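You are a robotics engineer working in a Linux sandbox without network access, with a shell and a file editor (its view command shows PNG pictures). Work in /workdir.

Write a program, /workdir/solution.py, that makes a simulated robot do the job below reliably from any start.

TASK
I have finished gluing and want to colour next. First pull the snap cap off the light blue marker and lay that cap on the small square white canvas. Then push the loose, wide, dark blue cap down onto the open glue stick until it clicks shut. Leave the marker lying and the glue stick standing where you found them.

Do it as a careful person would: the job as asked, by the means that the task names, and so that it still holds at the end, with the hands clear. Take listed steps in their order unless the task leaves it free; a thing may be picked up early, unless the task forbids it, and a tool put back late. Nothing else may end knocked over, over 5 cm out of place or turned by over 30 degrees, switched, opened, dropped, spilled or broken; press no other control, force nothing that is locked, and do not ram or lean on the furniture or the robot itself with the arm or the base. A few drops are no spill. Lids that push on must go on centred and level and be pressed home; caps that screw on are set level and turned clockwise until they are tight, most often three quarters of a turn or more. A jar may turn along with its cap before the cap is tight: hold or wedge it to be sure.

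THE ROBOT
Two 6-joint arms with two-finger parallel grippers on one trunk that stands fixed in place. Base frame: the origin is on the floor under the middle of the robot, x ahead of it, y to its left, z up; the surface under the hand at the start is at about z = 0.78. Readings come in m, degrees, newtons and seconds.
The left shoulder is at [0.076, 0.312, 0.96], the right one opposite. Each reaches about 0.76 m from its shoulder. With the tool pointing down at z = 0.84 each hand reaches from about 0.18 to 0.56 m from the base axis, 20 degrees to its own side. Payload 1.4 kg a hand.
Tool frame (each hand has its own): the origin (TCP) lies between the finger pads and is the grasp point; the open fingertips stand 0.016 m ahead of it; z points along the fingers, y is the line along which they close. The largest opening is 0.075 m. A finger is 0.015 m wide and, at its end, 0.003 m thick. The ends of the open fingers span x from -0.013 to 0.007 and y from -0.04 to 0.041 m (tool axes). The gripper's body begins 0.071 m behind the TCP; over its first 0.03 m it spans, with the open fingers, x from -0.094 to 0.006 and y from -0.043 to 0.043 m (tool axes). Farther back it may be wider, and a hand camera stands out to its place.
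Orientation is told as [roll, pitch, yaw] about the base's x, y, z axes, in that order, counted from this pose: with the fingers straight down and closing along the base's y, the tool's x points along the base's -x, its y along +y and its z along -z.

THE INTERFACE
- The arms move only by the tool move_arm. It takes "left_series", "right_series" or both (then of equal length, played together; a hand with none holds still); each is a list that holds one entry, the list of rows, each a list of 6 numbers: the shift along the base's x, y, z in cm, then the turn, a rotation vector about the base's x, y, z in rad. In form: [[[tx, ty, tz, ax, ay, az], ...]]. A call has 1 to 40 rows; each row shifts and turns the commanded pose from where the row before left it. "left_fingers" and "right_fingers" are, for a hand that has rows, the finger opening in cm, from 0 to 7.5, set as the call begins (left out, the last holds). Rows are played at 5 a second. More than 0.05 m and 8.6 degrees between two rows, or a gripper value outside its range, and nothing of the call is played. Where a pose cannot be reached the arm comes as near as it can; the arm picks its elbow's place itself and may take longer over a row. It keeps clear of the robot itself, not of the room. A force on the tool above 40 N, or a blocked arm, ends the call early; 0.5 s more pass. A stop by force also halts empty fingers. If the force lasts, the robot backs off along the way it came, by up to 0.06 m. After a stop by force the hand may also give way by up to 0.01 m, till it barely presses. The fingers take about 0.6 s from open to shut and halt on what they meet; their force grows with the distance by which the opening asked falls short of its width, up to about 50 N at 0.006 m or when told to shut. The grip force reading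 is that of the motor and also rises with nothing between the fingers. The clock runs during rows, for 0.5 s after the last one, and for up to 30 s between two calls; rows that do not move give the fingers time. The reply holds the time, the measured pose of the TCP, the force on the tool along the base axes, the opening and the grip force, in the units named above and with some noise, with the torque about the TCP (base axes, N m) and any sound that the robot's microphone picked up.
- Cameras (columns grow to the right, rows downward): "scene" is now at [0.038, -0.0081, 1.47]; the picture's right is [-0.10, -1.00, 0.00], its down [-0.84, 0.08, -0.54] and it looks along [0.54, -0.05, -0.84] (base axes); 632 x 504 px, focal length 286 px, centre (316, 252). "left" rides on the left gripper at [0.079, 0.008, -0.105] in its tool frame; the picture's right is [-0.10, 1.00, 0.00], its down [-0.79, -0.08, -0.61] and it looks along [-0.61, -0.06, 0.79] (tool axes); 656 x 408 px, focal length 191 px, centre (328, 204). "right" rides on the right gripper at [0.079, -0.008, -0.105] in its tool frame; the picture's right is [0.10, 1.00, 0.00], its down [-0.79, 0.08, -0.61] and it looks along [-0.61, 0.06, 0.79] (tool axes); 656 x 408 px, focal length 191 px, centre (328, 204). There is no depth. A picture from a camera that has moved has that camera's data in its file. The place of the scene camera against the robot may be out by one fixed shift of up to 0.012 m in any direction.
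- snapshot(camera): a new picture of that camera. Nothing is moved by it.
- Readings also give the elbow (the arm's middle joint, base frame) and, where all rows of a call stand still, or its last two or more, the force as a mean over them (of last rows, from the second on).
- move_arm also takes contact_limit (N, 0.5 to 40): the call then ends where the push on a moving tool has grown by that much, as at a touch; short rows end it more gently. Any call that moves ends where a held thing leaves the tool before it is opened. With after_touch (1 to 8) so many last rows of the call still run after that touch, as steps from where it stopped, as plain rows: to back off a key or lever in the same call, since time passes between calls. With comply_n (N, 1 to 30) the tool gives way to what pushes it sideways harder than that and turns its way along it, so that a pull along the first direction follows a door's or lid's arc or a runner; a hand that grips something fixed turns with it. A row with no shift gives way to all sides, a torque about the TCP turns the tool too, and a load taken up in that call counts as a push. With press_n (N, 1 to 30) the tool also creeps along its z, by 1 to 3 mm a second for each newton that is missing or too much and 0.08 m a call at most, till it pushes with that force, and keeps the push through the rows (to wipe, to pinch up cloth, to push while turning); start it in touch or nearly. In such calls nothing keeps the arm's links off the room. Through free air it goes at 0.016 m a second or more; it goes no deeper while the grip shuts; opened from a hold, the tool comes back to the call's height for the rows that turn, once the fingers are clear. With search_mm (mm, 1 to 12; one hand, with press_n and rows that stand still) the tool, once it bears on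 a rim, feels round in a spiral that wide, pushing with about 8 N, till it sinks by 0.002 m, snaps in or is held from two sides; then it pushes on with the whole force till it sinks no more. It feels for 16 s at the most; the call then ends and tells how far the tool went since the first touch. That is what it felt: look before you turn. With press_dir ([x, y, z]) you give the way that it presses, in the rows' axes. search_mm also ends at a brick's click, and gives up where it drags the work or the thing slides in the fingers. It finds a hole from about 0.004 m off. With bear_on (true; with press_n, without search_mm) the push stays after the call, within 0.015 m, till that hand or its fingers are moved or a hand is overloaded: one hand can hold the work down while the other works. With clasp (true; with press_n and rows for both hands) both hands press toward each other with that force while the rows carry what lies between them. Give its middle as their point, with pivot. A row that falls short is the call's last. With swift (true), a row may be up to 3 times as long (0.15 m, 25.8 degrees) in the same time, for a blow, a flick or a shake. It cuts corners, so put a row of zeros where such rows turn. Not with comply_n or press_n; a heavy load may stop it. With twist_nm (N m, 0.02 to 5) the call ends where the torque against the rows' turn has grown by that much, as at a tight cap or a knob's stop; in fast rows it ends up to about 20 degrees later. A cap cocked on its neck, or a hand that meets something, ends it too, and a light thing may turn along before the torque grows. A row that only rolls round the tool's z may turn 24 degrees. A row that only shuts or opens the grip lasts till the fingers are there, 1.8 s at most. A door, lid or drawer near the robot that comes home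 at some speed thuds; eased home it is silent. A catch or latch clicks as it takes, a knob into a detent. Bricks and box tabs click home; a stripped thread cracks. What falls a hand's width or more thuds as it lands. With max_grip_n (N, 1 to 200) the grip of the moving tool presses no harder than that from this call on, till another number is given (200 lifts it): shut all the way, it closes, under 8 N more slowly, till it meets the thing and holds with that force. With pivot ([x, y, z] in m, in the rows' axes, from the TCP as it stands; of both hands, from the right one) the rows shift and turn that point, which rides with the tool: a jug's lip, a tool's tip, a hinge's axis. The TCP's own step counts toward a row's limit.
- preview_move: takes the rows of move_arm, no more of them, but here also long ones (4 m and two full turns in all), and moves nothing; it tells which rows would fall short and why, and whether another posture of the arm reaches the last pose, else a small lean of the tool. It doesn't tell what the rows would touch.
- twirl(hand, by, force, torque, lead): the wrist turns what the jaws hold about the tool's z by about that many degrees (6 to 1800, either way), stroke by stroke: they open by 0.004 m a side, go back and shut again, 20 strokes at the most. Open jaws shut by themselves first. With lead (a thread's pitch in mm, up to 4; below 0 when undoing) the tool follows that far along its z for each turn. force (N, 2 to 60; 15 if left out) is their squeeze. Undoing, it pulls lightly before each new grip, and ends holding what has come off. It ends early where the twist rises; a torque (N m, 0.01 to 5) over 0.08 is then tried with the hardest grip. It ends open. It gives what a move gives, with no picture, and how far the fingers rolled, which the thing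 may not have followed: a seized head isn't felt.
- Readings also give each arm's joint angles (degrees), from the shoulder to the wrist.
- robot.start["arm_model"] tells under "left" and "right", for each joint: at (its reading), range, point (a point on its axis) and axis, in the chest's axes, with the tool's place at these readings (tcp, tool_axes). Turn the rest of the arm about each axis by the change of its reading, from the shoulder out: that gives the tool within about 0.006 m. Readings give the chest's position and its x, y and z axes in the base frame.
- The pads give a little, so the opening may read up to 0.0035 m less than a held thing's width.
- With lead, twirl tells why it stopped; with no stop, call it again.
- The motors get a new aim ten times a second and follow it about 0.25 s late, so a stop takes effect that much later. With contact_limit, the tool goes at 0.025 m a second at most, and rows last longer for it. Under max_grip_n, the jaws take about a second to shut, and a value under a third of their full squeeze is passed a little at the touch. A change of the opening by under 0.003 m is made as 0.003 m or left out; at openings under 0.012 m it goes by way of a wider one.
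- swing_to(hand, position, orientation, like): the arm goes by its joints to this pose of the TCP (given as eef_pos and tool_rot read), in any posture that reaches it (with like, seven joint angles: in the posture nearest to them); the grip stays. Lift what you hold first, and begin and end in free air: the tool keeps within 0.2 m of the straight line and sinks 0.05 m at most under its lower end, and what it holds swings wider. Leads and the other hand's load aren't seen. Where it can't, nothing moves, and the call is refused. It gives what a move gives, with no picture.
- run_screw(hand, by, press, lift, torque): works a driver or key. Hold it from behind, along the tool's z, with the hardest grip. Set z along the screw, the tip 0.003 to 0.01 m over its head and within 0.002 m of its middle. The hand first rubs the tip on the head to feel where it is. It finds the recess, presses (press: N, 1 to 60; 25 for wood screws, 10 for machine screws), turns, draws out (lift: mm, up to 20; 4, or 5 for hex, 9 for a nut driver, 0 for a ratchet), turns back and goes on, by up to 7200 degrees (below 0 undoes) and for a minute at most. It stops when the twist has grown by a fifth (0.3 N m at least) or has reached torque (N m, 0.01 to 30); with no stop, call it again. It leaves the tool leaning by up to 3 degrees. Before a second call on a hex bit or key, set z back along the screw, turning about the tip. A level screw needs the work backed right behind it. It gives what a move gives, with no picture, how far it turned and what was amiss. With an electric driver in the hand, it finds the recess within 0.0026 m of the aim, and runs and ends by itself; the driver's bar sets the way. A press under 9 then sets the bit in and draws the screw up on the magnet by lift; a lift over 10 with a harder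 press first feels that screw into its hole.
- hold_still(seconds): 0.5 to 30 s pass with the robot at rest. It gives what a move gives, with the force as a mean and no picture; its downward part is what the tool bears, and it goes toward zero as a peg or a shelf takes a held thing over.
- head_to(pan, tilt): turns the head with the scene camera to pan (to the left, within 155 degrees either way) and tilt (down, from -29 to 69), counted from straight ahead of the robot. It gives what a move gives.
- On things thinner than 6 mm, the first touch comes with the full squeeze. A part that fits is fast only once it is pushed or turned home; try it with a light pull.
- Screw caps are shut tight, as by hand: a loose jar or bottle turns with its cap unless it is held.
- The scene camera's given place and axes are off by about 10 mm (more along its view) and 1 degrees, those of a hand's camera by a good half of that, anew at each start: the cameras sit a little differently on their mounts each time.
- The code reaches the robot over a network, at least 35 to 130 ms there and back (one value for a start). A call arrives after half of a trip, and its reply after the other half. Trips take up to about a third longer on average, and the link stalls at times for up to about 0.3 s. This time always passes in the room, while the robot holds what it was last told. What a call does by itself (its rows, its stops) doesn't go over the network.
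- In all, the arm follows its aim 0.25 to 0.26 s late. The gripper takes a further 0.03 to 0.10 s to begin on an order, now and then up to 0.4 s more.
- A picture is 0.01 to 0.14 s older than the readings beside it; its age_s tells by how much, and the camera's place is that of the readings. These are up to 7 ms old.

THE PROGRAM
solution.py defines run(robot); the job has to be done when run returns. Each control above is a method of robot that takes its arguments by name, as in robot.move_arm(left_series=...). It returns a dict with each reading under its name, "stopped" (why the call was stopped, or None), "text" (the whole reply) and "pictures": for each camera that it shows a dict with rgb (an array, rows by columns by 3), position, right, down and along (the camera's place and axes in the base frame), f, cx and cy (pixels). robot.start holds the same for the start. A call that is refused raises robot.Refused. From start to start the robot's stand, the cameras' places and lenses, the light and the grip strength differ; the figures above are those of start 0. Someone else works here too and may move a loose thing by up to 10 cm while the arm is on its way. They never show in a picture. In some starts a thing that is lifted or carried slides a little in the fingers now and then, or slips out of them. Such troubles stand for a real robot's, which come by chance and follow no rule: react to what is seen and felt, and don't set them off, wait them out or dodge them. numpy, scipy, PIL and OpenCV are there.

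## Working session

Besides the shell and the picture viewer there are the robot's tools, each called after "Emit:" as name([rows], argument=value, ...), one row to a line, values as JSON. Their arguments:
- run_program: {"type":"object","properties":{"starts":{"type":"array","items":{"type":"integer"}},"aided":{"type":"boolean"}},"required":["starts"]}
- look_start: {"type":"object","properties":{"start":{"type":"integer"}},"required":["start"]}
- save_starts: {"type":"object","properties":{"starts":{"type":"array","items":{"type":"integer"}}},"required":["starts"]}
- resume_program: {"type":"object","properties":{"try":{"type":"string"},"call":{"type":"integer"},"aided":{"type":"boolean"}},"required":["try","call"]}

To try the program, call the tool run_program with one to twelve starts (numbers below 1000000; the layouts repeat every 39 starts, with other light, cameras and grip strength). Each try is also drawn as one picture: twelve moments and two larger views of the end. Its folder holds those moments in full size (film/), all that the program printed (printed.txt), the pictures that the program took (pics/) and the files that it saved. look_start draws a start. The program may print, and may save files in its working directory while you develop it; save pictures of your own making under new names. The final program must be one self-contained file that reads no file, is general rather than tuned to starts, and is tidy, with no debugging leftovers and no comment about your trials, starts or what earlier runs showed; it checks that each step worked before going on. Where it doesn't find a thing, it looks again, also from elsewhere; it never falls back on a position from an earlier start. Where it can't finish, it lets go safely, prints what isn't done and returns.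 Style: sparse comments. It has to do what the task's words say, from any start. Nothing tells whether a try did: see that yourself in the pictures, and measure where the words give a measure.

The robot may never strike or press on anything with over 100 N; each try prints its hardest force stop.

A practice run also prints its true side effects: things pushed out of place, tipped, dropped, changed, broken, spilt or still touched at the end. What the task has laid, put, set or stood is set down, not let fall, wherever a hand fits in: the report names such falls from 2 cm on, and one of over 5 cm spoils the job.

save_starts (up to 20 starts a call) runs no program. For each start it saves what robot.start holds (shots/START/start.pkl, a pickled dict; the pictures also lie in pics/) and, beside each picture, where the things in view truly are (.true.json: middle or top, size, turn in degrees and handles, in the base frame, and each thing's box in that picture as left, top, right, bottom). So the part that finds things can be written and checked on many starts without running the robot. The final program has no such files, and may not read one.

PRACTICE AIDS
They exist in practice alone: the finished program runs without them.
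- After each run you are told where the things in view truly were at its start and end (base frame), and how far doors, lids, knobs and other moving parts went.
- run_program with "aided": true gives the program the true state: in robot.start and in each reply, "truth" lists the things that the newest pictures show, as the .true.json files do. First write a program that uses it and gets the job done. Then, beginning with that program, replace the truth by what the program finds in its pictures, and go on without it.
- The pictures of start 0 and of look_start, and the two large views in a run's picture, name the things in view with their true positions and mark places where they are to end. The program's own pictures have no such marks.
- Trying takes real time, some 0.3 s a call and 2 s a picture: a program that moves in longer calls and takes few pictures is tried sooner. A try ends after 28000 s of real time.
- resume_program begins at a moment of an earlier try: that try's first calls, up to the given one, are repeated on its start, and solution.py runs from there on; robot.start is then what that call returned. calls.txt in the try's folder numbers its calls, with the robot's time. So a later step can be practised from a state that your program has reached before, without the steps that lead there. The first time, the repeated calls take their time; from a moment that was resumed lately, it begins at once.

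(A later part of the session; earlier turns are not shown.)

```bash
cd /workdir; sed -n 1000,1365p solution.py
```

```text
    def lay(self, name, point, axis):
        """Sets a held thing down with its middle at point, then looks at it."""
        hand, half = self.holder(name), LENGTH[name] / 2
        if not self.reachable(hand, self.carry(name, half, point, axis), margin=0):
            raise Setback("the place for the %s is out of reach" % name)
        self.convey(hand, *self.carry(name, half, np.r_[point[:2], TABLE + 0.04], axis))
        self.check_load(name)
        self.go(hand, *self.carry(name, half, point + UP * 0.008, axis), speed=0.04)
        self.check_load(name)
        self.go(hand, *self.carry(name, half, point - UP * 0.001, axis), speed=0.02, free=False)
        if self.world.middle(name)[2] > point[2] + 0.016:
            self.relax(hand)
            raise Setback("the %s doesn't come down" % name)
        self.release(name, 0.005)
        if self.world.over_canvas(point, 0.02):
            self.world.loosen("canvas", [0.0015, 0.0015, 0, 0, 0, 0.01])
        self.rise(hand, self.world.tool(hand).p[2] + 0.06, speed=0.06)
        if name not in self.look(hand):
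            self.lose(name, "isn't where it was laid")


class Job(Hands):
    NEAR_GRIP, FAR_GRIP = 0.022, PEN_LENGTH - 0.016

    def __init__(self, robot):
        super().__init__(robot)
        self.homes = {}
        self.nudge = np.zeros(3)

    def get_bearings(self):
        self.locate("canvas", "marker", "stick", "lid")
        self.survey("right")
        self.park("right")
        self.survey("left")

    def rod_grasp(self, name, hands, station, turns, then=lambda hand, grasp: True):
        """The best grasp of a lying rod of those that the test then passes."""
        def options():
            free = [hand for hand in hands if not self.world.load(hand)]
            for width, lean, hand, extra in product((0.046, 0.03), (28, 34, 20, 40, 10), free, turns):
                def pose(extra=extra, lean=lean):
                    return self.pinch(name, station, heading(self.world.thing(name).R[:, 2]) + extra, lean)
                p, R = pose()
                if self.reachable(hand, (p, R), (p + UP * 0.085, R)) and then(hand, (p, R)):
                    yield self.room(hand, p, R, width, (name,)), (hand, pose, width)
        return self.roomiest(options(), "take the " + name)

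    def canvas_spot(self):
        self.locate("canvas")
        return self.world.middle("canvas") + UP * (CANVAS_HIGH + PEN_RADIUS)

    def offer(self):
        """Pose of the left hand that holds the marker's far end out to the right one, low over the canvas."""
        spot = self.canvas_spot() + UP * 0.018

        def options():
            for lean, yaw in product((28, 20), (-90, -110, -70, -130)):
                p, R = self.carry("marker", self.FAR_GRIP, spot, level(yaw))
                taker = [(spot - level(yaw) * away, attitude(yaw + 180, lean)) for away in (0, -0.05)]
                if self.reachable("left", (p, R)) and self.reachable("right", *taker):
                    points = [self.bulk("left", p, R)] + [hand_points(*pose, 0.046) for pose in taker]
                    yield self.world.gap(np.vstack(points)), (p, R)
        return self.roomiest(options(), "pull the cap")

    def uncap(self):
        world = self.world
        if "marker" not in world.things:
            return
        if not self.holder("marker"):
            self.take("marker", lambda: self.rod_grasp("marker", ["left"], self.NEAR_GRIP, [0]))
            self.homes.setdefault("marker", (world.middle("marker"), level(heading(world.thing("marker").R[:, 2]))))
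        self.lift("marker", 0.05)
        for _ in range(3):
            self.convey("left", *self.offer())
            self.check_load("marker")
            if norm(self.offer()[0] - world.tool("left").p) < 0.015:
                break
        self.clasp("marker", lambda: self.rod_grasp("marker", ["right"], self.FAR_GRIP, [180]))
        self.pull()
        self.tell_ends()

    def pull(self):
        """Draws the hands apart along the marker till it parts."""
        left, right = self.arms["left"], self.arms["right"]
        axis, before = level(heading(self.world.thing("marker").R[:, 2])), norm(right.p - left.p)
        self.heard = ""
        for stretch in (0.028, *[0.012] * 8):
            goals = {arm.name: (arm.aim[0] + way * stretch, arm.aim[1]) for arm, way in ((left, -axis), (right, axis))}
            holding = self.attempt(lambda: self.steer(goals, speed=0.03)) and right.width > PEN_RADIUS
            if "pop" in self.heard or holding and norm(right.p - left.p) > before + 0.04:
                return
            if not holding:
                raise Setback("the fingers slid off the marker")
        raise Setback("the cap doesn't come off")

    def tell_ends(self):
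        """Sees from the head which hand has come away with the barrel and which with the cap."""
        world, picture = self.world, self.shoot("scene")
        marker, tool = world.thing("marker"), world.tool("right")
        inward = level(heading(tool.R[:, 2]))
        ends = {"left": (marker.p, marker.R[:, 2]),
                "right": (tool.p + tool.R[:, 2] * 0.009 - inward * (PEN_LENGTH - self.FAR_GRIP), inward)}
        blue = picture.on_plane(picture.frame, np.vstack([np.empty((0, 2)), *picture.blobs("sky")]), tool.p[2] - 0.008)

        def shaft(hand):
            """The length of blue that shows beyond where a cap in that hand would end."""
            end, along = ends[hand]
            near = blue[np.linalg.norm(blue - end - along * 0.075, axis=1) < 0.03]
            return np.ptp(near @ along) if len(near) else 0
        hand, other = HANDS[::-1] if shaft("right") > shaft("left") + 0.02 else HANDS
        (rear, along), (crown, down) = ends[hand], ends[other]
        del world.things["marker"]
        world.put("barrel", rear, swing(UP, along), self.HELD, hand)
        world.put("cap", crown + down * CAP_LENGTH, swing(UP, -down), self.HELD, other)
        middle, axis = self.homes["marker"]
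        axis = axis if hand == "left" else -axis
        self.homes["barrel"] = middle - axis * CAP_LENGTH / 2, axis
        self.check_holds()

    def check_canvas(self, hand):
        """Looks for the canvas from higher up if it isn't where it was."""
        if "canvas" not in self.look(hand):
            if self.holder("barrel"):
                self.return_barrel()
            self.locate("canvas")
            self.survey(hand)

    def lay_cap(self):
        world = self.world
        if self.holder("barrel") == "right":
            self.let_go()
        if not self.holder("cap"):
            self.return_barrel()
            self.locate("cap")
            self.take("cap", lambda: self.rod_grasp("cap", HANDS[::-1], CAP_LENGTH / 2, (0, 180)))
            self.lift("cap", 0.05)
        hand = self.holder("cap")
        self.check_canvas(hand)
        spot, yaw = self.canvas_spot(), heading(world.thing("cap").R[:, 2])

        def options():
            for extra in (0, 30, -30, 60, -60, 90, -90):
                p, R = self.carry("cap", CAP_LENGTH / 2, spot, level(yaw + extra))
                if self.reachable(hand, (p, R), (p + UP * 0.06, R)):
                    yield self.room(hand, p, R, 0.04, ("canvas",)), level(yaw + extra)
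        # The fingertips reach a little below the cap.
        self.lay("cap", spot + UP * 0.0025, self.roomiest(options(), "lay the cap"))
        self.check_canvas(hand)
        if not world.over_canvas(world.middle("cap"), -CAP_LENGTH / 2):
            raise Setback("the cap isn't on the canvas")
        self.park(hand)

    def at_home(self, name):
        point, axis = self.homes[name]
        return (not self.holder(name) and name not in self.lost and norm(self.world.middle(name) - point) < 0.02
                and self.world.thing(name).R[:, 2] @ axis > np.cos(np.radians(12)))

    def return_barrel(self):
        def gets_home(hand, grasp):
            return self.reachable(hand, self.carry("barrel", LENGTH["barrel"] / 2, *self.homes["barrel"], grasp))
        if self.at_home("barrel"):
            return
        if not self.holder("barrel"):
            self.take("barrel", lambda: self.rod_grasp("barrel", HANDS, 0.04, (0, 180), gets_home))
            self.lift("barrel", 0.05)
        hand = self.holder("barrel")
        self.lay("barrel", *self.homes["barrel"])
        if not self.at_home("barrel"):
            raise Setback("the marker isn't back in its place")
        self.park(hand)

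    def lid_grasp(self):
        """A grasp of the lid with a lean that keeps the elbow well bent over the stick."""
        world, arm = self.world, self.arms["right"]
        above = world.thing("stick").p + UP * (STICK_HIGH + 0.035)
        yaw = heading(above - arm.points[0])
        leans = [lean for lean in range(27, 43, 3) if arm.solve(above, attitude(yaw, lean), margin=6)[1]] or [42]
        skip = ("lid", "stick") if self.lid_is_over_stick() else ("lid",)

        def options():
            for width, lean, swerve in product((0.048, 0.04), leans[::2], (0, -25, 25, -50, 50, -75, 75)):
                def pose(lean=lean, yaw=heading(world.middle("lid") - arm.points[0]) + swerve):
                    return self.pinch("lid", 0.015, yaw, lean)
                p, R = pose()
                if self.reachable("right", (p, R), (p + UP * 0.04, R)):
                    yield self.room("right", p, R, width, skip), ("right", pose, width)
        return self.roomiest(options(), "take the lid")

    def lid_offset(self):
        return self.world.thing("lid").p - self.world.thing("stick").p

    def lid_is_over_stick(self):
        return self.world.over_stick(self.world.thing("lid").p)

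    def lid_pose(self, height):
        """Tool pose that holds the lid's rim level at that height on the stick's axis."""
        stick = self.world.thing("stick").p + self.nudge
        p, R = self.carry("lid", 0, stick + UP * height, UP)
        spin = turn(UP * np.radians(heading(stick - self.arms["right"].points[0]) + 90 - heading(R[:, 1])))
        return stick + spin @ (p - stick), spin @ R

    def bring_lid(self):
        """Holds the lid above the stick."""
        self.lift("lid", 0.04)
        for _ in range(4):
            self.locate("stick")
            self.rise("right", TABLE + STICK_HIGH + 0.04, speed=0.08)
            self.go("right", *self.lid_pose(STICK_HIGH + 0.018), speed=0.08)
            self.world.loosen("lid", self.HELD)
            if "stick" not in self.look("right"):
                self.lose("stick", "isn't where it was")
            if self.lid_is_over_stick():
                return
        raise Setback("the stick keeps moving")

    def side_view(self):
        """A pose from which the left hand's camera sees the stick across the right one's view."""
        stick = self.world.thing("stick").p
        ahead = heading(stick - self.arms["right"].points[0])

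        def options():
            for back, swerve in product((0.115, 0.14, 0.17), (-100, -85, -115, -70, -55)):
                p, R = stick + UP * 0.115 - level(ahead + swerve) * back, attitude(ahead + swerve, 35)
                if self.reachable("left", (p, R)):
                    yield self.room("left", p, R, 0.075), (p, R)
        return self.roomiest(options(), "watch the stick")

    def watch(self):
        """Sees with both hands how the lid stands to the stick."""
        self.world.loosen("lid", self.HELD / 3)
        self.world.loosen("stick", [0.0003, 0.0003, 0, 0, 0, 0])
        seen = self.look("right") | self.look("left", "lid")
        if "stick" not in seen:
            self.lose("stick", "isn't where it was")
        if "lid" not in seen or not self.lid_is_over_stick():
            raise Setback("the lid isn't over the stick")

    def hover(self, height, within):
        """Holds the lid's rim at that height, as near to the stick's axis as friction lets it."""
        for _ in range(5):
            self.go("right", *self.lid_pose(height), speed=0.02)
            if norm((self.lid_offset() - self.nudge)[:2]) < within:
                return

    def sink(self, *heights):
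        """Steps the lid down the stick's axis, and lifts it clear again if it bears on an edge."""
        for height in heights:
            self.go("right", *self.lid_pose(height), speed=0.02, free=False)
            if self.lid_offset()[2] > max(height + 0.003, STICK_NECK - 0.002):
                self.hover(self.lid_offset()[2] + 0.005, 0.003)
                return

    def insert(self):
        """Lowers the lid over the glue, then over the neck, feeling round the axis if it catches."""
        ahead = level(heading(self.world.tool("right").R[:, 2]))
        nudges = cycle(((-0.4, 0), (-1, 0), (0.3, 0), (-0.6, -0.5), (-0.6, 0.5)))
        for _ in range(24):
            self.watch()
            height = self.lid_offset()[2]
            if height < STICK_NECK - 0.003 or self.clicked():
                return
            if height > STICK_HIGH + 0.01:
                self.hover(STICK_HIGH + 0.005, 0.0015)
            elif height > STICK_HIGH + 0.001:
                if norm(self.lid_offset()[:2]) > 0.0015:
                    self.hover(STICK_HIGH + 0.004, 0.0015)
                self.sink(STICK_HIGH, STICK_NECK + 0.004)
            else:
                self.nudge = np.array(next(nudges)) @ [ahead, np.cross(UP, ahead)] / 1000
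                self.hover(STICK_NECK + 0.003, 0.0007)
                self.sink(STICK_NECK, STICK_NECK - 0.004, STICK_SHOULDER + 0.002)
                self.nudge = np.zeros(3)
        raise Setback("the lid doesn't go over the stick")

    def press(self):
        """Pushes straight down till the lid clicks, aiming so that the soft joints' give cancels."""
        arm = self.arms["right"]
        self.sink(STICK_SHOULDER + 0.0005)
        p, R = self.world.reading_for("right", *self.lid_pose(self.lid_offset()[2]))
        lead = arm.trail.mean(0)
        for force in (1.5, 3, 5, 7, 9, 12, 15, 18, 22, 26, 30):
            p[2] = arm.p[2]
            lead += 0.5 * arm.joint_way(p, R, arm.q)
            give = arm.forward(arm.q)[2][2] * force / arm.STIFFNESS
            self.steer({"right": arm.bent(p, R, lead - give, arm.q)}, speed=0.03)
            if self.clicked():
                return
        self.relax("right")
        raise Setback("the lid doesn't click")

    def clicked(self):
        return "lid" in self.homes and ("snap" in self.heard or "click" in self.heard)

    def leave_stick(self):
        self.release("lid", 0.012)
        tool = self.world.tool("right")
        self.go("right", tool.p - tool.R[:, 2] * 0.05, tool.R, speed=0.05)

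    def close_stick(self):
        if not self.clicked():
            if not self.holder("lid"):
                self.locate("stick")
                self.take("lid", self.lid_grasp)
                self.homes.setdefault("lid", (self.world.middle("lid"), UP))
                self.heard = ""
            if "stick" in self.lost or not self.lid_is_over_stick():
                self.bring_lid()
            self.travel("left", *self.side_view())
            self.insert()
            self.press()
        if self.holder("lid"):
            self.leave_stick()
        self.world.loosen("stick", [0.003, 0.003, 0, 0, 0, 0])
        self.world.loosen("lid", self.HELD)
        if not {"stick", "lid"} <= self.look("left") | self.look("right") or not self.lid_is_over_stick():
            print("The lid clicked, but the closed stick can't be made out.")
        self.park("left")
        self.park("right")

    def free_hands(self):
        """Opens the hands that hold nothing for sure and takes them out of the way."""
        for hand in HANDS[::-1]:
            if not self.world.load(hand):
                if self.arms[hand].width < 0.03:
                    self.relax(hand)
                    self.grip(hand, 0.046)
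                self.park(hand)

    def let_go(self):
        """Sets down what the hands hold: in its place if that works, else where it is."""
        for hand in HANDS[::-1]:
            name = self.world.load(hand)
            if name == "lid" and self.lid_is_over_stick() and self.lid_offset()[2] < STICK_NECK - 0.003:
                self.leave_stick()
            elif name:
                middle, axis = self.world.middle(name), level(heading(self.world.thing(name).R[:, 2]))
                below = np.r_[middle[:2], TABLE + PEN_RADIUS + CANVAS_HIGH * self.world.over_canvas(middle, 0)]
                for place in (self.homes.get(name), (below, axis)):
                    if place and self.holder(name) and self.attempt(lambda: self.lay(name, *place)):
                        self.world.rest(name, self.world.thing(name))
        self.free_hands()

    def attempt(self, *steps):
        try:
            for step in steps:
                step()
        except (Setback, self.robot.Refused) as trouble:
            print("Setback:", trouble)
            return False
        return True

    def work(self):
        steps = [(self.get_bearings, "finding the things"), (self.uncap, "pulling the cap off the marker"),
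                 (self.lay_cap, "laying the cap on the canvas"), (self.return_barrel, "putting the marker back"),
                 (self.close_stick, "capping the glue stick")]
        for done, (step, _) in enumerate(steps):
            remedies = ((), (self.free_hands,), (self.free_hands,), (self.free_hands, self.let_go), (self.free_hands,))
            if not any(self.attempt(*remedy, step) for remedy in remedies):
                self.attempt(self.free_hands, self.let_go)
                print("Not done:", "; ".join(what for _, what in steps[done:]))
                return
        print("Done.")


def run(robot):
    Job(robot).work()
```

Emit:
run_program(starts=[11111,22223,33337,44449,55561,66673,177785,288897,399909,511021,622133,733245], aided=false)

```text
start 11111: the program ran to its end; ended at 223 s after 143 calls; force stops 0; side effects: none; picture: runs/027_start11111/film.png
truly, at the start (base frame, m): marker middle [0.516, 0.2, 0.787], turned -90.0 degrees; glue stick middle [0.51, -0.07, 0.823], turned -90.0 degrees; glue stick cap middle [0.52, -0.15, 0.793], turned -90.0 degrees; small canvas middle [0.39, 0.07, 0.788], turned -90.0 degrees; ink bottle cap middle [0.618, -0.029, 0.829], turned -140.0 degrees; ink bottle middle [0.618, -0.029, 0.806], turned -140.0 degrees
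truly, at the end (base frame, m): marker middle [0.518, 0.194, 0.787], turned -91.0 degrees; glue stick middle [0.508, -0.071, 0.823], turned -90.0 degrees; marker cap middle [0.39, 0.072, 0.803], turned 179.0 degrees; small canvas middle [0.39, 0.07, 0.788], turned -90.0 degrees; glue stick cap middle [0.508, -0.071, 0.863], turned -81.0 degrees
truly, parts that move: press platen slides from 0 (shut) to 41 (open) mm: 0 at the start, 0 to 0 on the way, 0 at the end; screw handle turns from 0 (shut) to 360 (open) degrees: 0 at the start, 0 to 0 on the way, 0 at the end
Done.

start 22223: the program ran to its end; ended at 189 s after 118 calls; force stops 0; side effects: none; picture: runs/027_start22223/film.png
truly, at the start (base frame, m): marker middle [0.516, 0.2, 0.787], turned -90.0 degrees; glue stick middle [0.51, -0.07, 0.823], turned -90.0 degrees; small canvas middle [0.39, 0.07, 0.788], turned -90.0 degrees; glue stick cap middle [0.52, -0.15, 0.793], turned -90.0 degrees; ink bottle cap middle [0.618, -0.028, 0.829], turned -140.0 degrees; ink bottle middle [0.618, -0.028, 0.806], turned -140.0 degrees
truly, at the end (base frame, m): marker middle [0.523, 0.195, 0.788], turned -91.0 degrees; glue stick middle [0.51, -0.07, 0.823], turned -90.0 degrees; marker cap middle [0.39, 0.071, 0.803], turned 179.0 degrees; small canvas middle [0.39, 0.07, 0.788], turned -90.0 degrees; glue stick cap middle [0.51, -0.07, 0.863], turned -77.0 degrees
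truly, parts that move: press platen slides from 0 (shut) to 41 (open) mm: 0 at the start, 0 to 0 on the way, 0 at the end; screw handle turns from 0 (shut) to 360 (open) degrees: 0 at the start, 0 to 0 on the way, 0 at the end
Done.

start 33337: the program ran to its end; ended at 215 s after 137 calls; force stops 0; side effects: none; picture: runs/027_start33337/film.png
truly, at the start (base frame, m): marker middle [0.516, 0.2, 0.787], turned -90.0 degrees; glue stick middle [0.51, -0.07, 0.823], turned -90.0 degrees; glue stick cap middle [0.52, -0.15, 0.793], turned -90.0 degrees; small canvas middle [0.39, 0.07, 0.788], turned -90.0 degrees; ink bottle cap middle [0.618, -0.029, 0.829], turned -140.0 degrees; ink bottle middle [0.618, -0.029, 0.806], turned -140.0 degrees
truly, at the end (base frame, m): marker middle [0.525, 0.195, 0.787], turned -90.0 degrees; glue stick middle [0.509, -0.071, 0.823], turned -89.0 degrees; marker cap middle [0.389, 0.07, 0.803], turned 180.0 degrees; small canvas middle [0.39, 0.07, 0.788], turned -90.0 degrees; glue stick cap middle [0.509, -0.071, 0.863], turned -82.0 degrees
truly, parts that move: press platen slides from 0 (shut) to 41 (open) mm: 0 at the start, 0 to 0 on the way, 0 at the end; screw handle turns from 0 (shut) to 360 (open) degrees: 0 at the start, 0 to 0 on the way, 0 at the end
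Done.

start 44449: the program ran to its end; ended at 213 s after 135 calls; force stops 0; side effects: none; picture: runs/027_start44449/film.png
truly, at the start (base frame, m): marker middle [0.466, 0.2, 0.787], turned -90.0 degrees; glue stick middle [0.46, -0.07, 0.823], turned -90.0 degrees; glue stick cap middle [0.47, -0.15, 0.793], turned -90.0 degrees; small canvas middle [0.34, 0.07, 0.788], turned -90.0 degrees; ink bottle cap middle [0.568, -0.029, 0.829], turned -140.0 degrees; ink bottle middle [0.568, -0.029, 0.806], turned -140.0 degrees; burnisher middle [0.618, 0.505, 0.783], turned -3.0 degrees; marker cap middle [0.526, 0.2, 0.787], turned -90.0 degrees
truly, at the end (base frame, m): marker middle [0.471, 0.197, 0.787], turned -90.0 degrees; glue stick middle [0.461, -0.07, 0.823], turned -90.0 degrees; marker cap middle [0.34, 0.071, 0.803], turned 178.0 degrees; small canvas middle [0.34, 0.07, 0.788], turned -90.0 degrees; glue stick cap middle [0.461, -0.07, 0.863], turned -80.0 degrees
truly, parts that move: press platen slides from 0 (shut) to 41 (open) mm: 0 at the start, 0 to 0 on the way, 0 at the end; screw handle turns from 0 (shut) to 360 (open) degrees: 0 at the start, 0 to 0 on the way, 0 at the end
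Done.

start 55561: the program ran to its end; ended at 204 s after 124 calls; force stops 0; side effects: none; picture: runs/027_start55561/film.png
truly, at the start (base frame, m): marker middle [0.516, 0.2, 0.787], turned -90.0 degrees; glue stick middle [0.51, -0.07, 0.823], turned -90.0 degrees; glue stick cap middle [0.52, -0.15, 0.793], turned -90.0 degrees; small canvas middle [0.39, 0.07, 0.788], turned -90.0 degrees; ink bottle cap middle [0.618, -0.029, 0.829], turned -140.0 degrees; ink bottle middle [0.618, -0.029, 0.806], turned -140.0 degrees
truly, at the end (base frame, m): marker middle [0.518, 0.192, 0.787], turned -92.0 degrees; glue stick middle [0.51, -0.07, 0.823], turned -90.0 degrees; marker cap middle [0.39, 0.07, 0.803], turned 179.0 degrees; small canvas middle [0.39, 0.07, 0.788], turned -90.0 degrees; glue stick cap middle [0.51, -0.07, 0.863], turned -80.0 degrees
truly, parts that move: press platen slides from 0 (shut) to 41 (open) mm: 0 at the start, 0 to 0 on the way, 0 at the end; screw handle turns from 0 (shut) to 360 (open) degrees: 0 at the start, 0 to 0 on the way, 0 at the end
Done.

start 66673: the program ran to its end; ended at 180 s after 113 calls; force stops 0; side effects: none; picture: runs/027_start66673/film.png
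truly, at the start (base frame, m): marker middle [0.466, 0.2, 0.787], turned -90.0 degrees; glue stick middle [0.46, -0.07, 0.823], turned -90.0 degrees; small canvas middle [0.34, 0.07, 0.788], turned -90.0 degrees; glue stick cap middle [0.47, -0.15, 0.793], turned -90.0 degrees; ink bottle cap middle [0.568, -0.028, 0.829], turned -140.0 degrees; ink bottle middle [0.568, -0.028, 0.806], turned -140.0 degrees; burnisher middle [0.618, 0.505, 0.783], turned -3.0 degrees; marker cap middle [0.526, 0.2, 0.787], turned -90.0 degrees
truly, at the end (base frame, m): marker middle [0.466, 0.197, 0.787], turned -90.0 degrees; glue stick middle [0.46, -0.07, 0.823], turned -90.0 degrees; marker cap middle [0.341, 0.068, 0.803], turned -180.0 degrees; small canvas middle [0.34, 0.07, 0.788], turned -90.0 degrees; glue stick cap middle [0.46, -0.07, 0.863], turned -80.0 degrees
truly, parts that move: press platen slides from 0 (shut) to 41 (open) mm: 0 at the start, 0 to 0 on the way, 0 at the end; screw handle turns from 0 (shut) to 360 (open) degrees: 0 at the start, 0 to 0 on the way, 0 at the end
Done.

start 177785: the program ran to its end; ended at 203 s after 126 calls; force stops 0; side effects: none; picture: runs/027_start177785/film.png
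truly, at the start (base frame, m): marker middle [0.516, 0.2, 0.787], turned -90.0 degrees; glue stick middle [0.51, -0.07, 0.823], turned -90.0 degrees; small canvas middle [0.39, 0.07, 0.788], turned -90.0 degrees; glue stick cap middle [0.52, -0.15, 0.793], turned -90.0 degrees; ink bottle cap middle [0.618, -0.029, 0.829], turned -140.0 degrees; ink bottle middle [0.618, -0.029, 0.806], turned -140.0 degrees
truly, at the end (base frame, m): marker middle [0.518, 0.197, 0.787], turned -91.0 degrees; glue stick middle [0.509, -0.07, 0.823], turned -90.0 degrees; marker cap middle [0.391, 0.073, 0.803], turned 179.0 degrees; small canvas middle [0.391, 0.07, 0.788], turned -90.0 degrees; glue stick cap middle [0.509, -0.07, 0.863], turned -81.0 degrees
truly, parts that move: press platen slides from 0 (shut) to 41 (open) mm: 0 at the start, 0 to 0 on the way, 0 at the end; screw handle turns from 0 (shut) to 360 (open) degrees: 0 at the start, 0 to 0 on the way, 0 at the end
Done.

start 288897: the program ran to its end; ended at 193 s after 120 calls; force stops 0; side effects: none; picture: runs/027_start288897/film.png
truly, at the start (base frame, m): marker middle [0.466, 0.2, 0.787], turned -90.0 degrees; glue stick middle [0.46, -0.07, 0.823], turned -90.0 degrees; glue stick cap middle [0.47, -0.15, 0.793], turned -90.0 degrees; small canvas middle [0.34, 0.07, 0.788], turned -90.0 degrees; ink bottle cap middle [0.568, -0.029, 0.829], turned -140.0 degrees; ink bottle middle [0.568, -0.029, 0.806], turned -140.0 degrees; burnisher middle [0.618, 0.505, 0.783], turned -3.0 degrees; marker cap middle [0.526, 0.2, 0.787], turned -90.0 degrees; marker middle [0.663, -0.021, 0.787], turned -73.0 degrees
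truly, at the end (base frame, m): marker middle [0.468, 0.196, 0.787], turned -91.0 degrees; glue stick middle [0.46, -0.07, 0.823], turned -90.0 degrees; marker cap middle [0.341, 0.07, 0.803], turned -179.0 degrees; small canvas middle [0.341, 0.07, 0.788], turned -90.0 degrees; glue stick cap middle [0.46, -0.07, 0.863], turned -79.0 degrees
truly, parts that move: press platen slides from 0 (shut) to 41 (open) mm: 0 at the start, 0 to 0 on the way, 0 at the end; screw handle turns from 0 (shut) to 360 (open) degrees: 0 at the start, 0 to 0 on the way, 0 at the end
Done.

start 399909: the program ran to its end; ended at 248 s after 163 calls; force stops 0; side effects: none; picture: runs/027_start399909/film.png
truly, at the start (base frame, m): marker middle [0.516, 0.2, 0.787], turned -90.0 degrees; glue stick middle [0.51, -0.07, 0.823], turned -90.0 degrees; glue stick cap middle [0.52, -0.15, 0.793], turned -90.0 degrees; small canvas middle [0.39, 0.07, 0.788], turned -90.0 degrees; ink bottle cap middle [0.618, -0.029, 0.829], turned -140.0 degrees; ink bottle middle [0.618, -0.029, 0.806], turned -140.0 degrees
truly, at the end (base frame, m): marker middle [0.516, 0.194, 0.787], turned -91.0 degrees; glue stick middle [0.509, -0.07, 0.823], turned -90.0 degrees; marker cap middle [0.391, 0.07, 0.803], turned 179.0 degrees; small canvas middle [0.39, 0.07, 0.788], turned -90.0 degrees; glue stick cap middle [0.509, -0.07, 0.863], turned -81.0 degrees
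truly, parts that move: press platen slides from 0 (shut) to 41 (open) mm: 0 at the start, 0 to 0 on the way, 0 at the end; screw handle turns from 0 (shut) to 360 (open) degrees: 0 at the start, 0 to 0 on the way, 0 at the end
Done.

start 511021: the program ran to its end; ended at 183 s after 112 calls; force stops 0; side effects: none; picture: runs/027_start511021/film.png
truly, at the start (base frame, m): marker middle [0.466, 0.25, 0.787], turned -90.0 degrees; glue stick middle [0.46, -0.02, 0.823], turned -90.0 degrees; glue stick cap middle [0.47, -0.1, 0.793], turned -90.0 degrees; small canvas middle [0.34, 0.12, 0.788], turned -90.0 degrees; ink bottle cap middle [0.568, 0.021, 0.829], turned -140.0 degrees; ink bottle middle [0.568, 0.021, 0.806], turned -140.0 degrees; marker cap middle [0.526, 0.25, 0.787], turned -90.0 degrees; burnisher middle [0.618, 0.555, 0.783], turned -3.0 degrees
truly, at the end (base frame, m): marker middle [0.472, 0.248, 0.788], turned -90.0 degrees; glue stick middle [0.46, -0.02, 0.823], turned -90.0 degrees; marker cap middle [0.341, 0.12, 0.803], turned 179.0 degrees; small canvas middle [0.341, 0.12, 0.788], turned -90.0 degrees; glue stick cap middle [0.46, -0.02, 0.863], turned -81.0 degrees
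truly, parts that move: press platen slides from 0 (shut) to 41 (open) mm: 0 at the start, 0 to 0 on the way, 0 at the end; screw handle turns from 0 (shut) to 360 (open) degrees: 0 at the start, 0 to 0 on the way, 0 at the end
Done.

start 622133: the program ran to its end; ended at 195 s after 117 calls; force stops 0; side effects: none; picture: runs/027_start622133/film.png
truly, at the start (base frame, m): marker middle [0.566, 0.2, 0.787], turned -90.0 degrees; glue stick middle [0.56, -0.07, 0.823], turned -90.0 degrees; glue stick cap middle [0.57, -0.15, 0.793], turned -90.0 degrees; small canvas middle [0.44, 0.07, 0.788], turned -90.0 degrees; ink bottle cap middle [0.668, -0.029, 0.829], turned -140.0 degrees
truly, at the end (base frame, m): marker middle [0.568, 0.194, 0.787], turned -91.0 degrees; glue stick middle [0.559, -0.07, 0.823], turned -90.0 degrees; marker cap middle [0.441, 0.07, 0.803], turned 179.0 degrees; small canvas middle [0.441, 0.07, 0.788], turned -90.0 degrees; glue stick cap middle [0.559, -0.07, 0.863], turned -82.0 degrees
truly, parts that move: press platen slides from 0 (shut) to 41 (open) mm: 0 at the start, 0 to 0 on the way, 0 at the end; screw handle turns from 0 (shut) to 360 (open) degrees: 0 at the start, 0 to 0 on the way, 0 at the end
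Done.

start 733245: the program ran to its end; ended at 205 s after 125 calls; force stops 0; side effects: none; picture: runs/027_start733245/film.png
truly, at the start (base frame, m): marker middle [0.466, 0.2, 0.787], turned -90.0 degrees; glue stick middle [0.46, -0.07, 0.823], turned -90.0 degrees; small canvas middle [0.34, 0.07, 0.788], turned -90.0 degrees; glue stick cap middle [0.47, -0.15, 0.793], turned -90.0 degrees; ink bottle cap middle [0.568, -0.028, 0.829], turned -140.0 degrees; ink bottle middle [0.568, -0.028, 0.806], turned -140.0 degrees; burnisher middle [0.618, 0.505, 0.783], turned -3.0 degrees; marker cap middle [0.526, 0.2, 0.787], turned -90.0 degrees
truly, at the end (base frame, m): marker middle [0.468, 0.193, 0.787], turned -92.0 degrees; glue stick middle [0.461, -0.07, 0.823], turned -90.0 degrees; marker cap middle [0.34, 0.07, 0.803], turned 180.0 degrees; small canvas middle [0.34, 0.07, 0.788], turned -90.0 degrees; glue stick cap middle [0.461, -0.07, 0.863], turned -80.0 degrees
truly, parts that move: press platen slides from 0 (shut) to 41 (open) mm: 0 at the start, 0 to 0 on the way, 0 at the end; screw handle turns from 0 (shut) to 360 (open) degrees: 0 at the start, 0 to 0 on the way, 0 at the end
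Done.
```

View /workdir/runs/027_start399909/film.png

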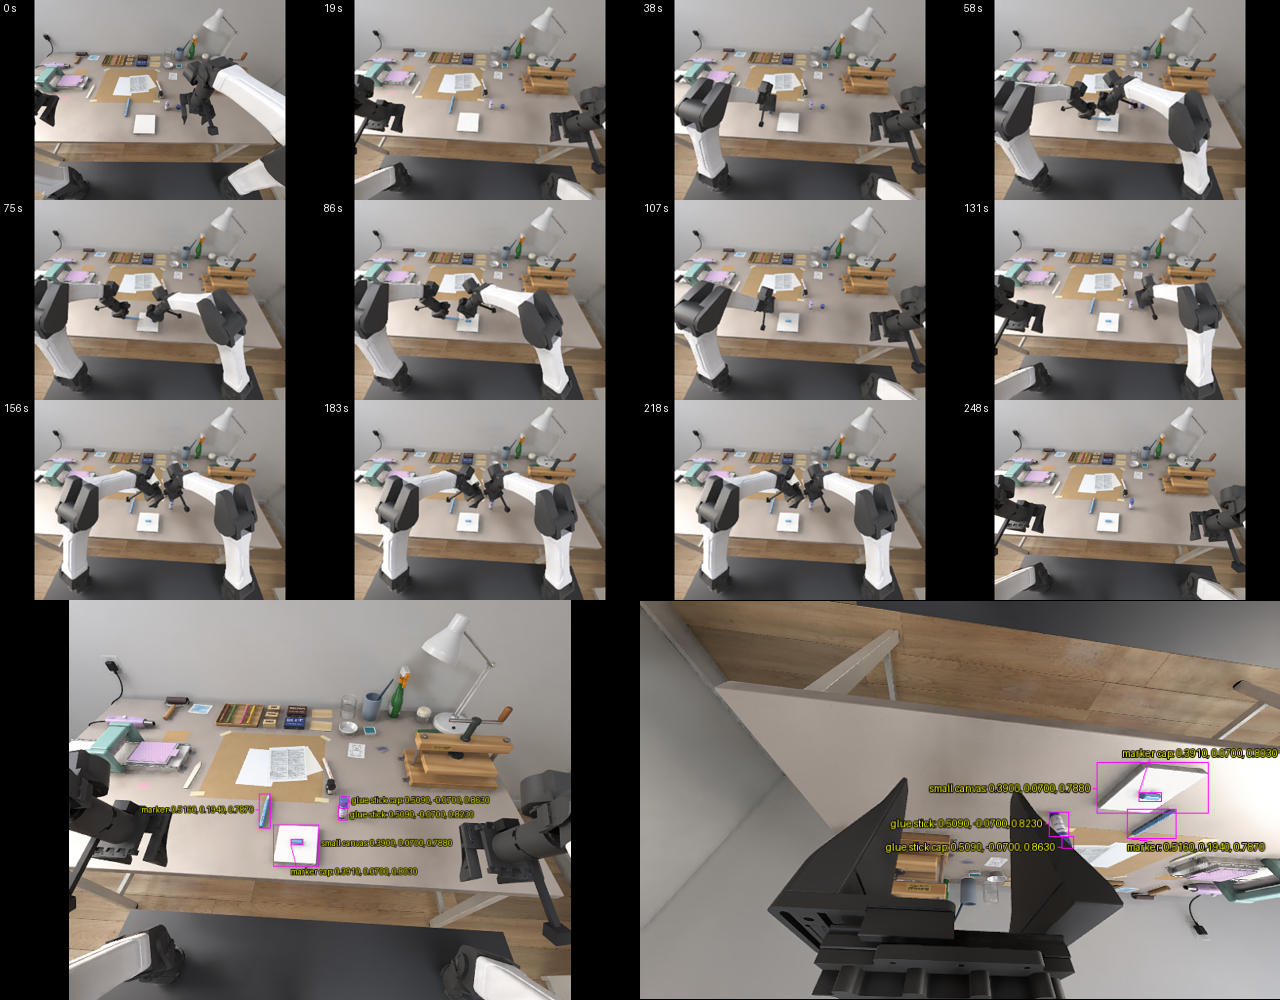

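```bash
cd /workdir; cmp solution.py dev/final_v6.py && echo same; for d in runs/027_*; do echo "$d: $(cat $d/printed.txt | tr '\n' '|')"; done; ls runs/027_start399909; head -5 runs/027_start399909/calls.txt | cut -c1-300; grep -il "snap\|click" runs/027_*/calls.txt | wc -l
```

```text
same
runs/027_start11111: Done.|
runs/027_start177785: Done.|
runs/027_start22223: Done.|
runs/027_start288897: Done.|
runs/027_start33337: Done.|
runs/027_start399909: Done.|
runs/027_start44449: Done.|
runs/027_start511021: Done.|
runs/027_start55561: Done.|
runs/027_start622133: Done.|
runs/027_start66673: Done.|
runs/027_start733245: Done.|
calls.txt
film
film.png
pics
printed.txt
solution.py
1 2.9 s move_arm
2 4.0 s head_to
3 4.1 s snapshot
4 11.0 s move_arm
5 11.1 s snapshot
12
```

```bash
cd /workdir; grep -v "move_arm$\|snapshot$" runs/027_start399909/calls.txt | head -20; for d in runs/027_*; do echo "$d: $(grep -iv 'move_arm$\|snapshot$\|head_to$' $d/calls.txt | cut -c1-120| tr '\n' '|')"; done; sed -n 85,163p runs/027_start399909/calls.txt | awk '{printf "%s:%s ", $1, substr($4,1,1)}'; echo; for d in runs/027_*; do echo "$d $(ls $d/pics | grep -c png) $(awk '{printf "%s", substr($4,1,1)}' $d/calls.txt | tail -c 90)"; done
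```

```text
2 4.0 s head_to
runs/027_start11111: 
runs/027_start177785: 
runs/027_start22223: 
runs/027_start288897: 
runs/027_start33337: 
runs/027_start399909: 
runs/027_start44449: 
runs/027_start511021: 
runs/027_start55561: 
runs/027_start622133: 
runs/027_start66673: 
runs/027_start733245: 
85:s 86:s 87:m 88:s 89:s 90:m 91:m 92:m 93:s 94:s 95:m 96:m 97:m 98:m 99:m 100:m 101:s 102:s 103:m 104:m 105:m 106:m 107:m 108:m 109:m 110:m 111:s 112:s 113:m 114:m 115:m 116:m 117:m 118:m 119:m 120:s 121:s 122:m 123:m 124:m 125:m 126:s 127:s 128:m 129:m 130:m 131:m 132:m 133:m 134:s 135:s 136:m 137:m 138:m 139:m 140:m 141:s 142:s 143:m 144:m 145:m 146:m 147:m 148:s 149:s 150:m 151:m 152:m 153:m 154:m 155:m 156:m 157:m 158:m 159:s 160:s 161:m 162:m 163:m 
runs/027_start11111 51 mmssmmmsmsmmmmsmmmmsmsmsmsmmsmmsmmssmssmmmmssmmmmmmmssmmmmmssmmmmssmmmmmmmssmmmmmmmmmssmmm
runs/027_start177785 48 smsmmmssmsmsmmmmssmmmsmsmmmmsmmmmsmsmsmmmmsmmsmmsmmssmmmssmmssmmssmmmmmmmssmmmmmmmmmmssmmm
runs/027_start22223 45 mssmssmsmsmmmssmsmsmmmmssmmmsmsmmmmsmmmmsmsmsmmsmmsmmsmmssmssmmssmmmmmmmmssmmmmmmmmmmssmmm
runs/027_start288897 45 msmssmssmsmsmmmssmsmsmmmmssmmmsmsmmmmsmmmmsmsmsmsmmsmmsmmssmssmmssmmmmmmmssmmmmmmmmmmssmmm
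runs/027_start33337 51 mmmmssmmmsmsmmmmsmmmmsmsmsmsmmsmmsmmssmssmmssmmmmmmssmmmmmmssmmssmmmmmmmmssmmmmmmmmmmssmmm
runs/027_start399909 57 smsmmsmmsmmssmssmmmssmmmmmmssmmmmmmmmssmmmmmmmssmmmmssmmmmmmssmmmmmssmmmmmssmmmmmmmmmssmmm
runs/027_start44449 51 mmmmsmmmssmsmsmmmmssmmmsmsmmmmsmmmmsmsmsmsmmsmmsmmssmssmmssmmmmmmmmmssmmmmssmmmmmmmmmssmmm
runs/027_start511021 45 mmsmsmssmssmsmsmmmssmsmsmmmmssmmmsmsmmmmsmmmmsmsmsmsmmsmmsmmssmssmmssmmmmssmmmmmmmmmmssmmm
runs/027_start55561 51 smmsmmmssmsmsmmmmssmmmsmsmmmmsmmmmsmsmsmsmmsmmsmmssmssmmssmmssmmssmmssmmmmssmmmmmmmmmssmmm
runs/027_start622133 45 smssmssmsmsmmmssmsmsmmmmssmmmsmsmmmmsmmmmsmsmsmmmmsmmsmmsmmssmssmmssmmmmmssmmmmmmmmmmssmmm
runs/027_start66673 45 mmsmsmssmssmsmmsmmmssmsmsmmmmssmmmsmsmmmmsmmmmsmsmsmsmmsmmsmmssmssmmssmmmmssmmmmmmmmmssmmm
runs/027_start733245 47 smsmmmssmsmsmmmmssmmmsmsmmmmsmmmmsmsmsmmsmmsmmsmmssmssmmssmmmmmmmmmssmmmmssmmmmmmmmmmssmmm
```

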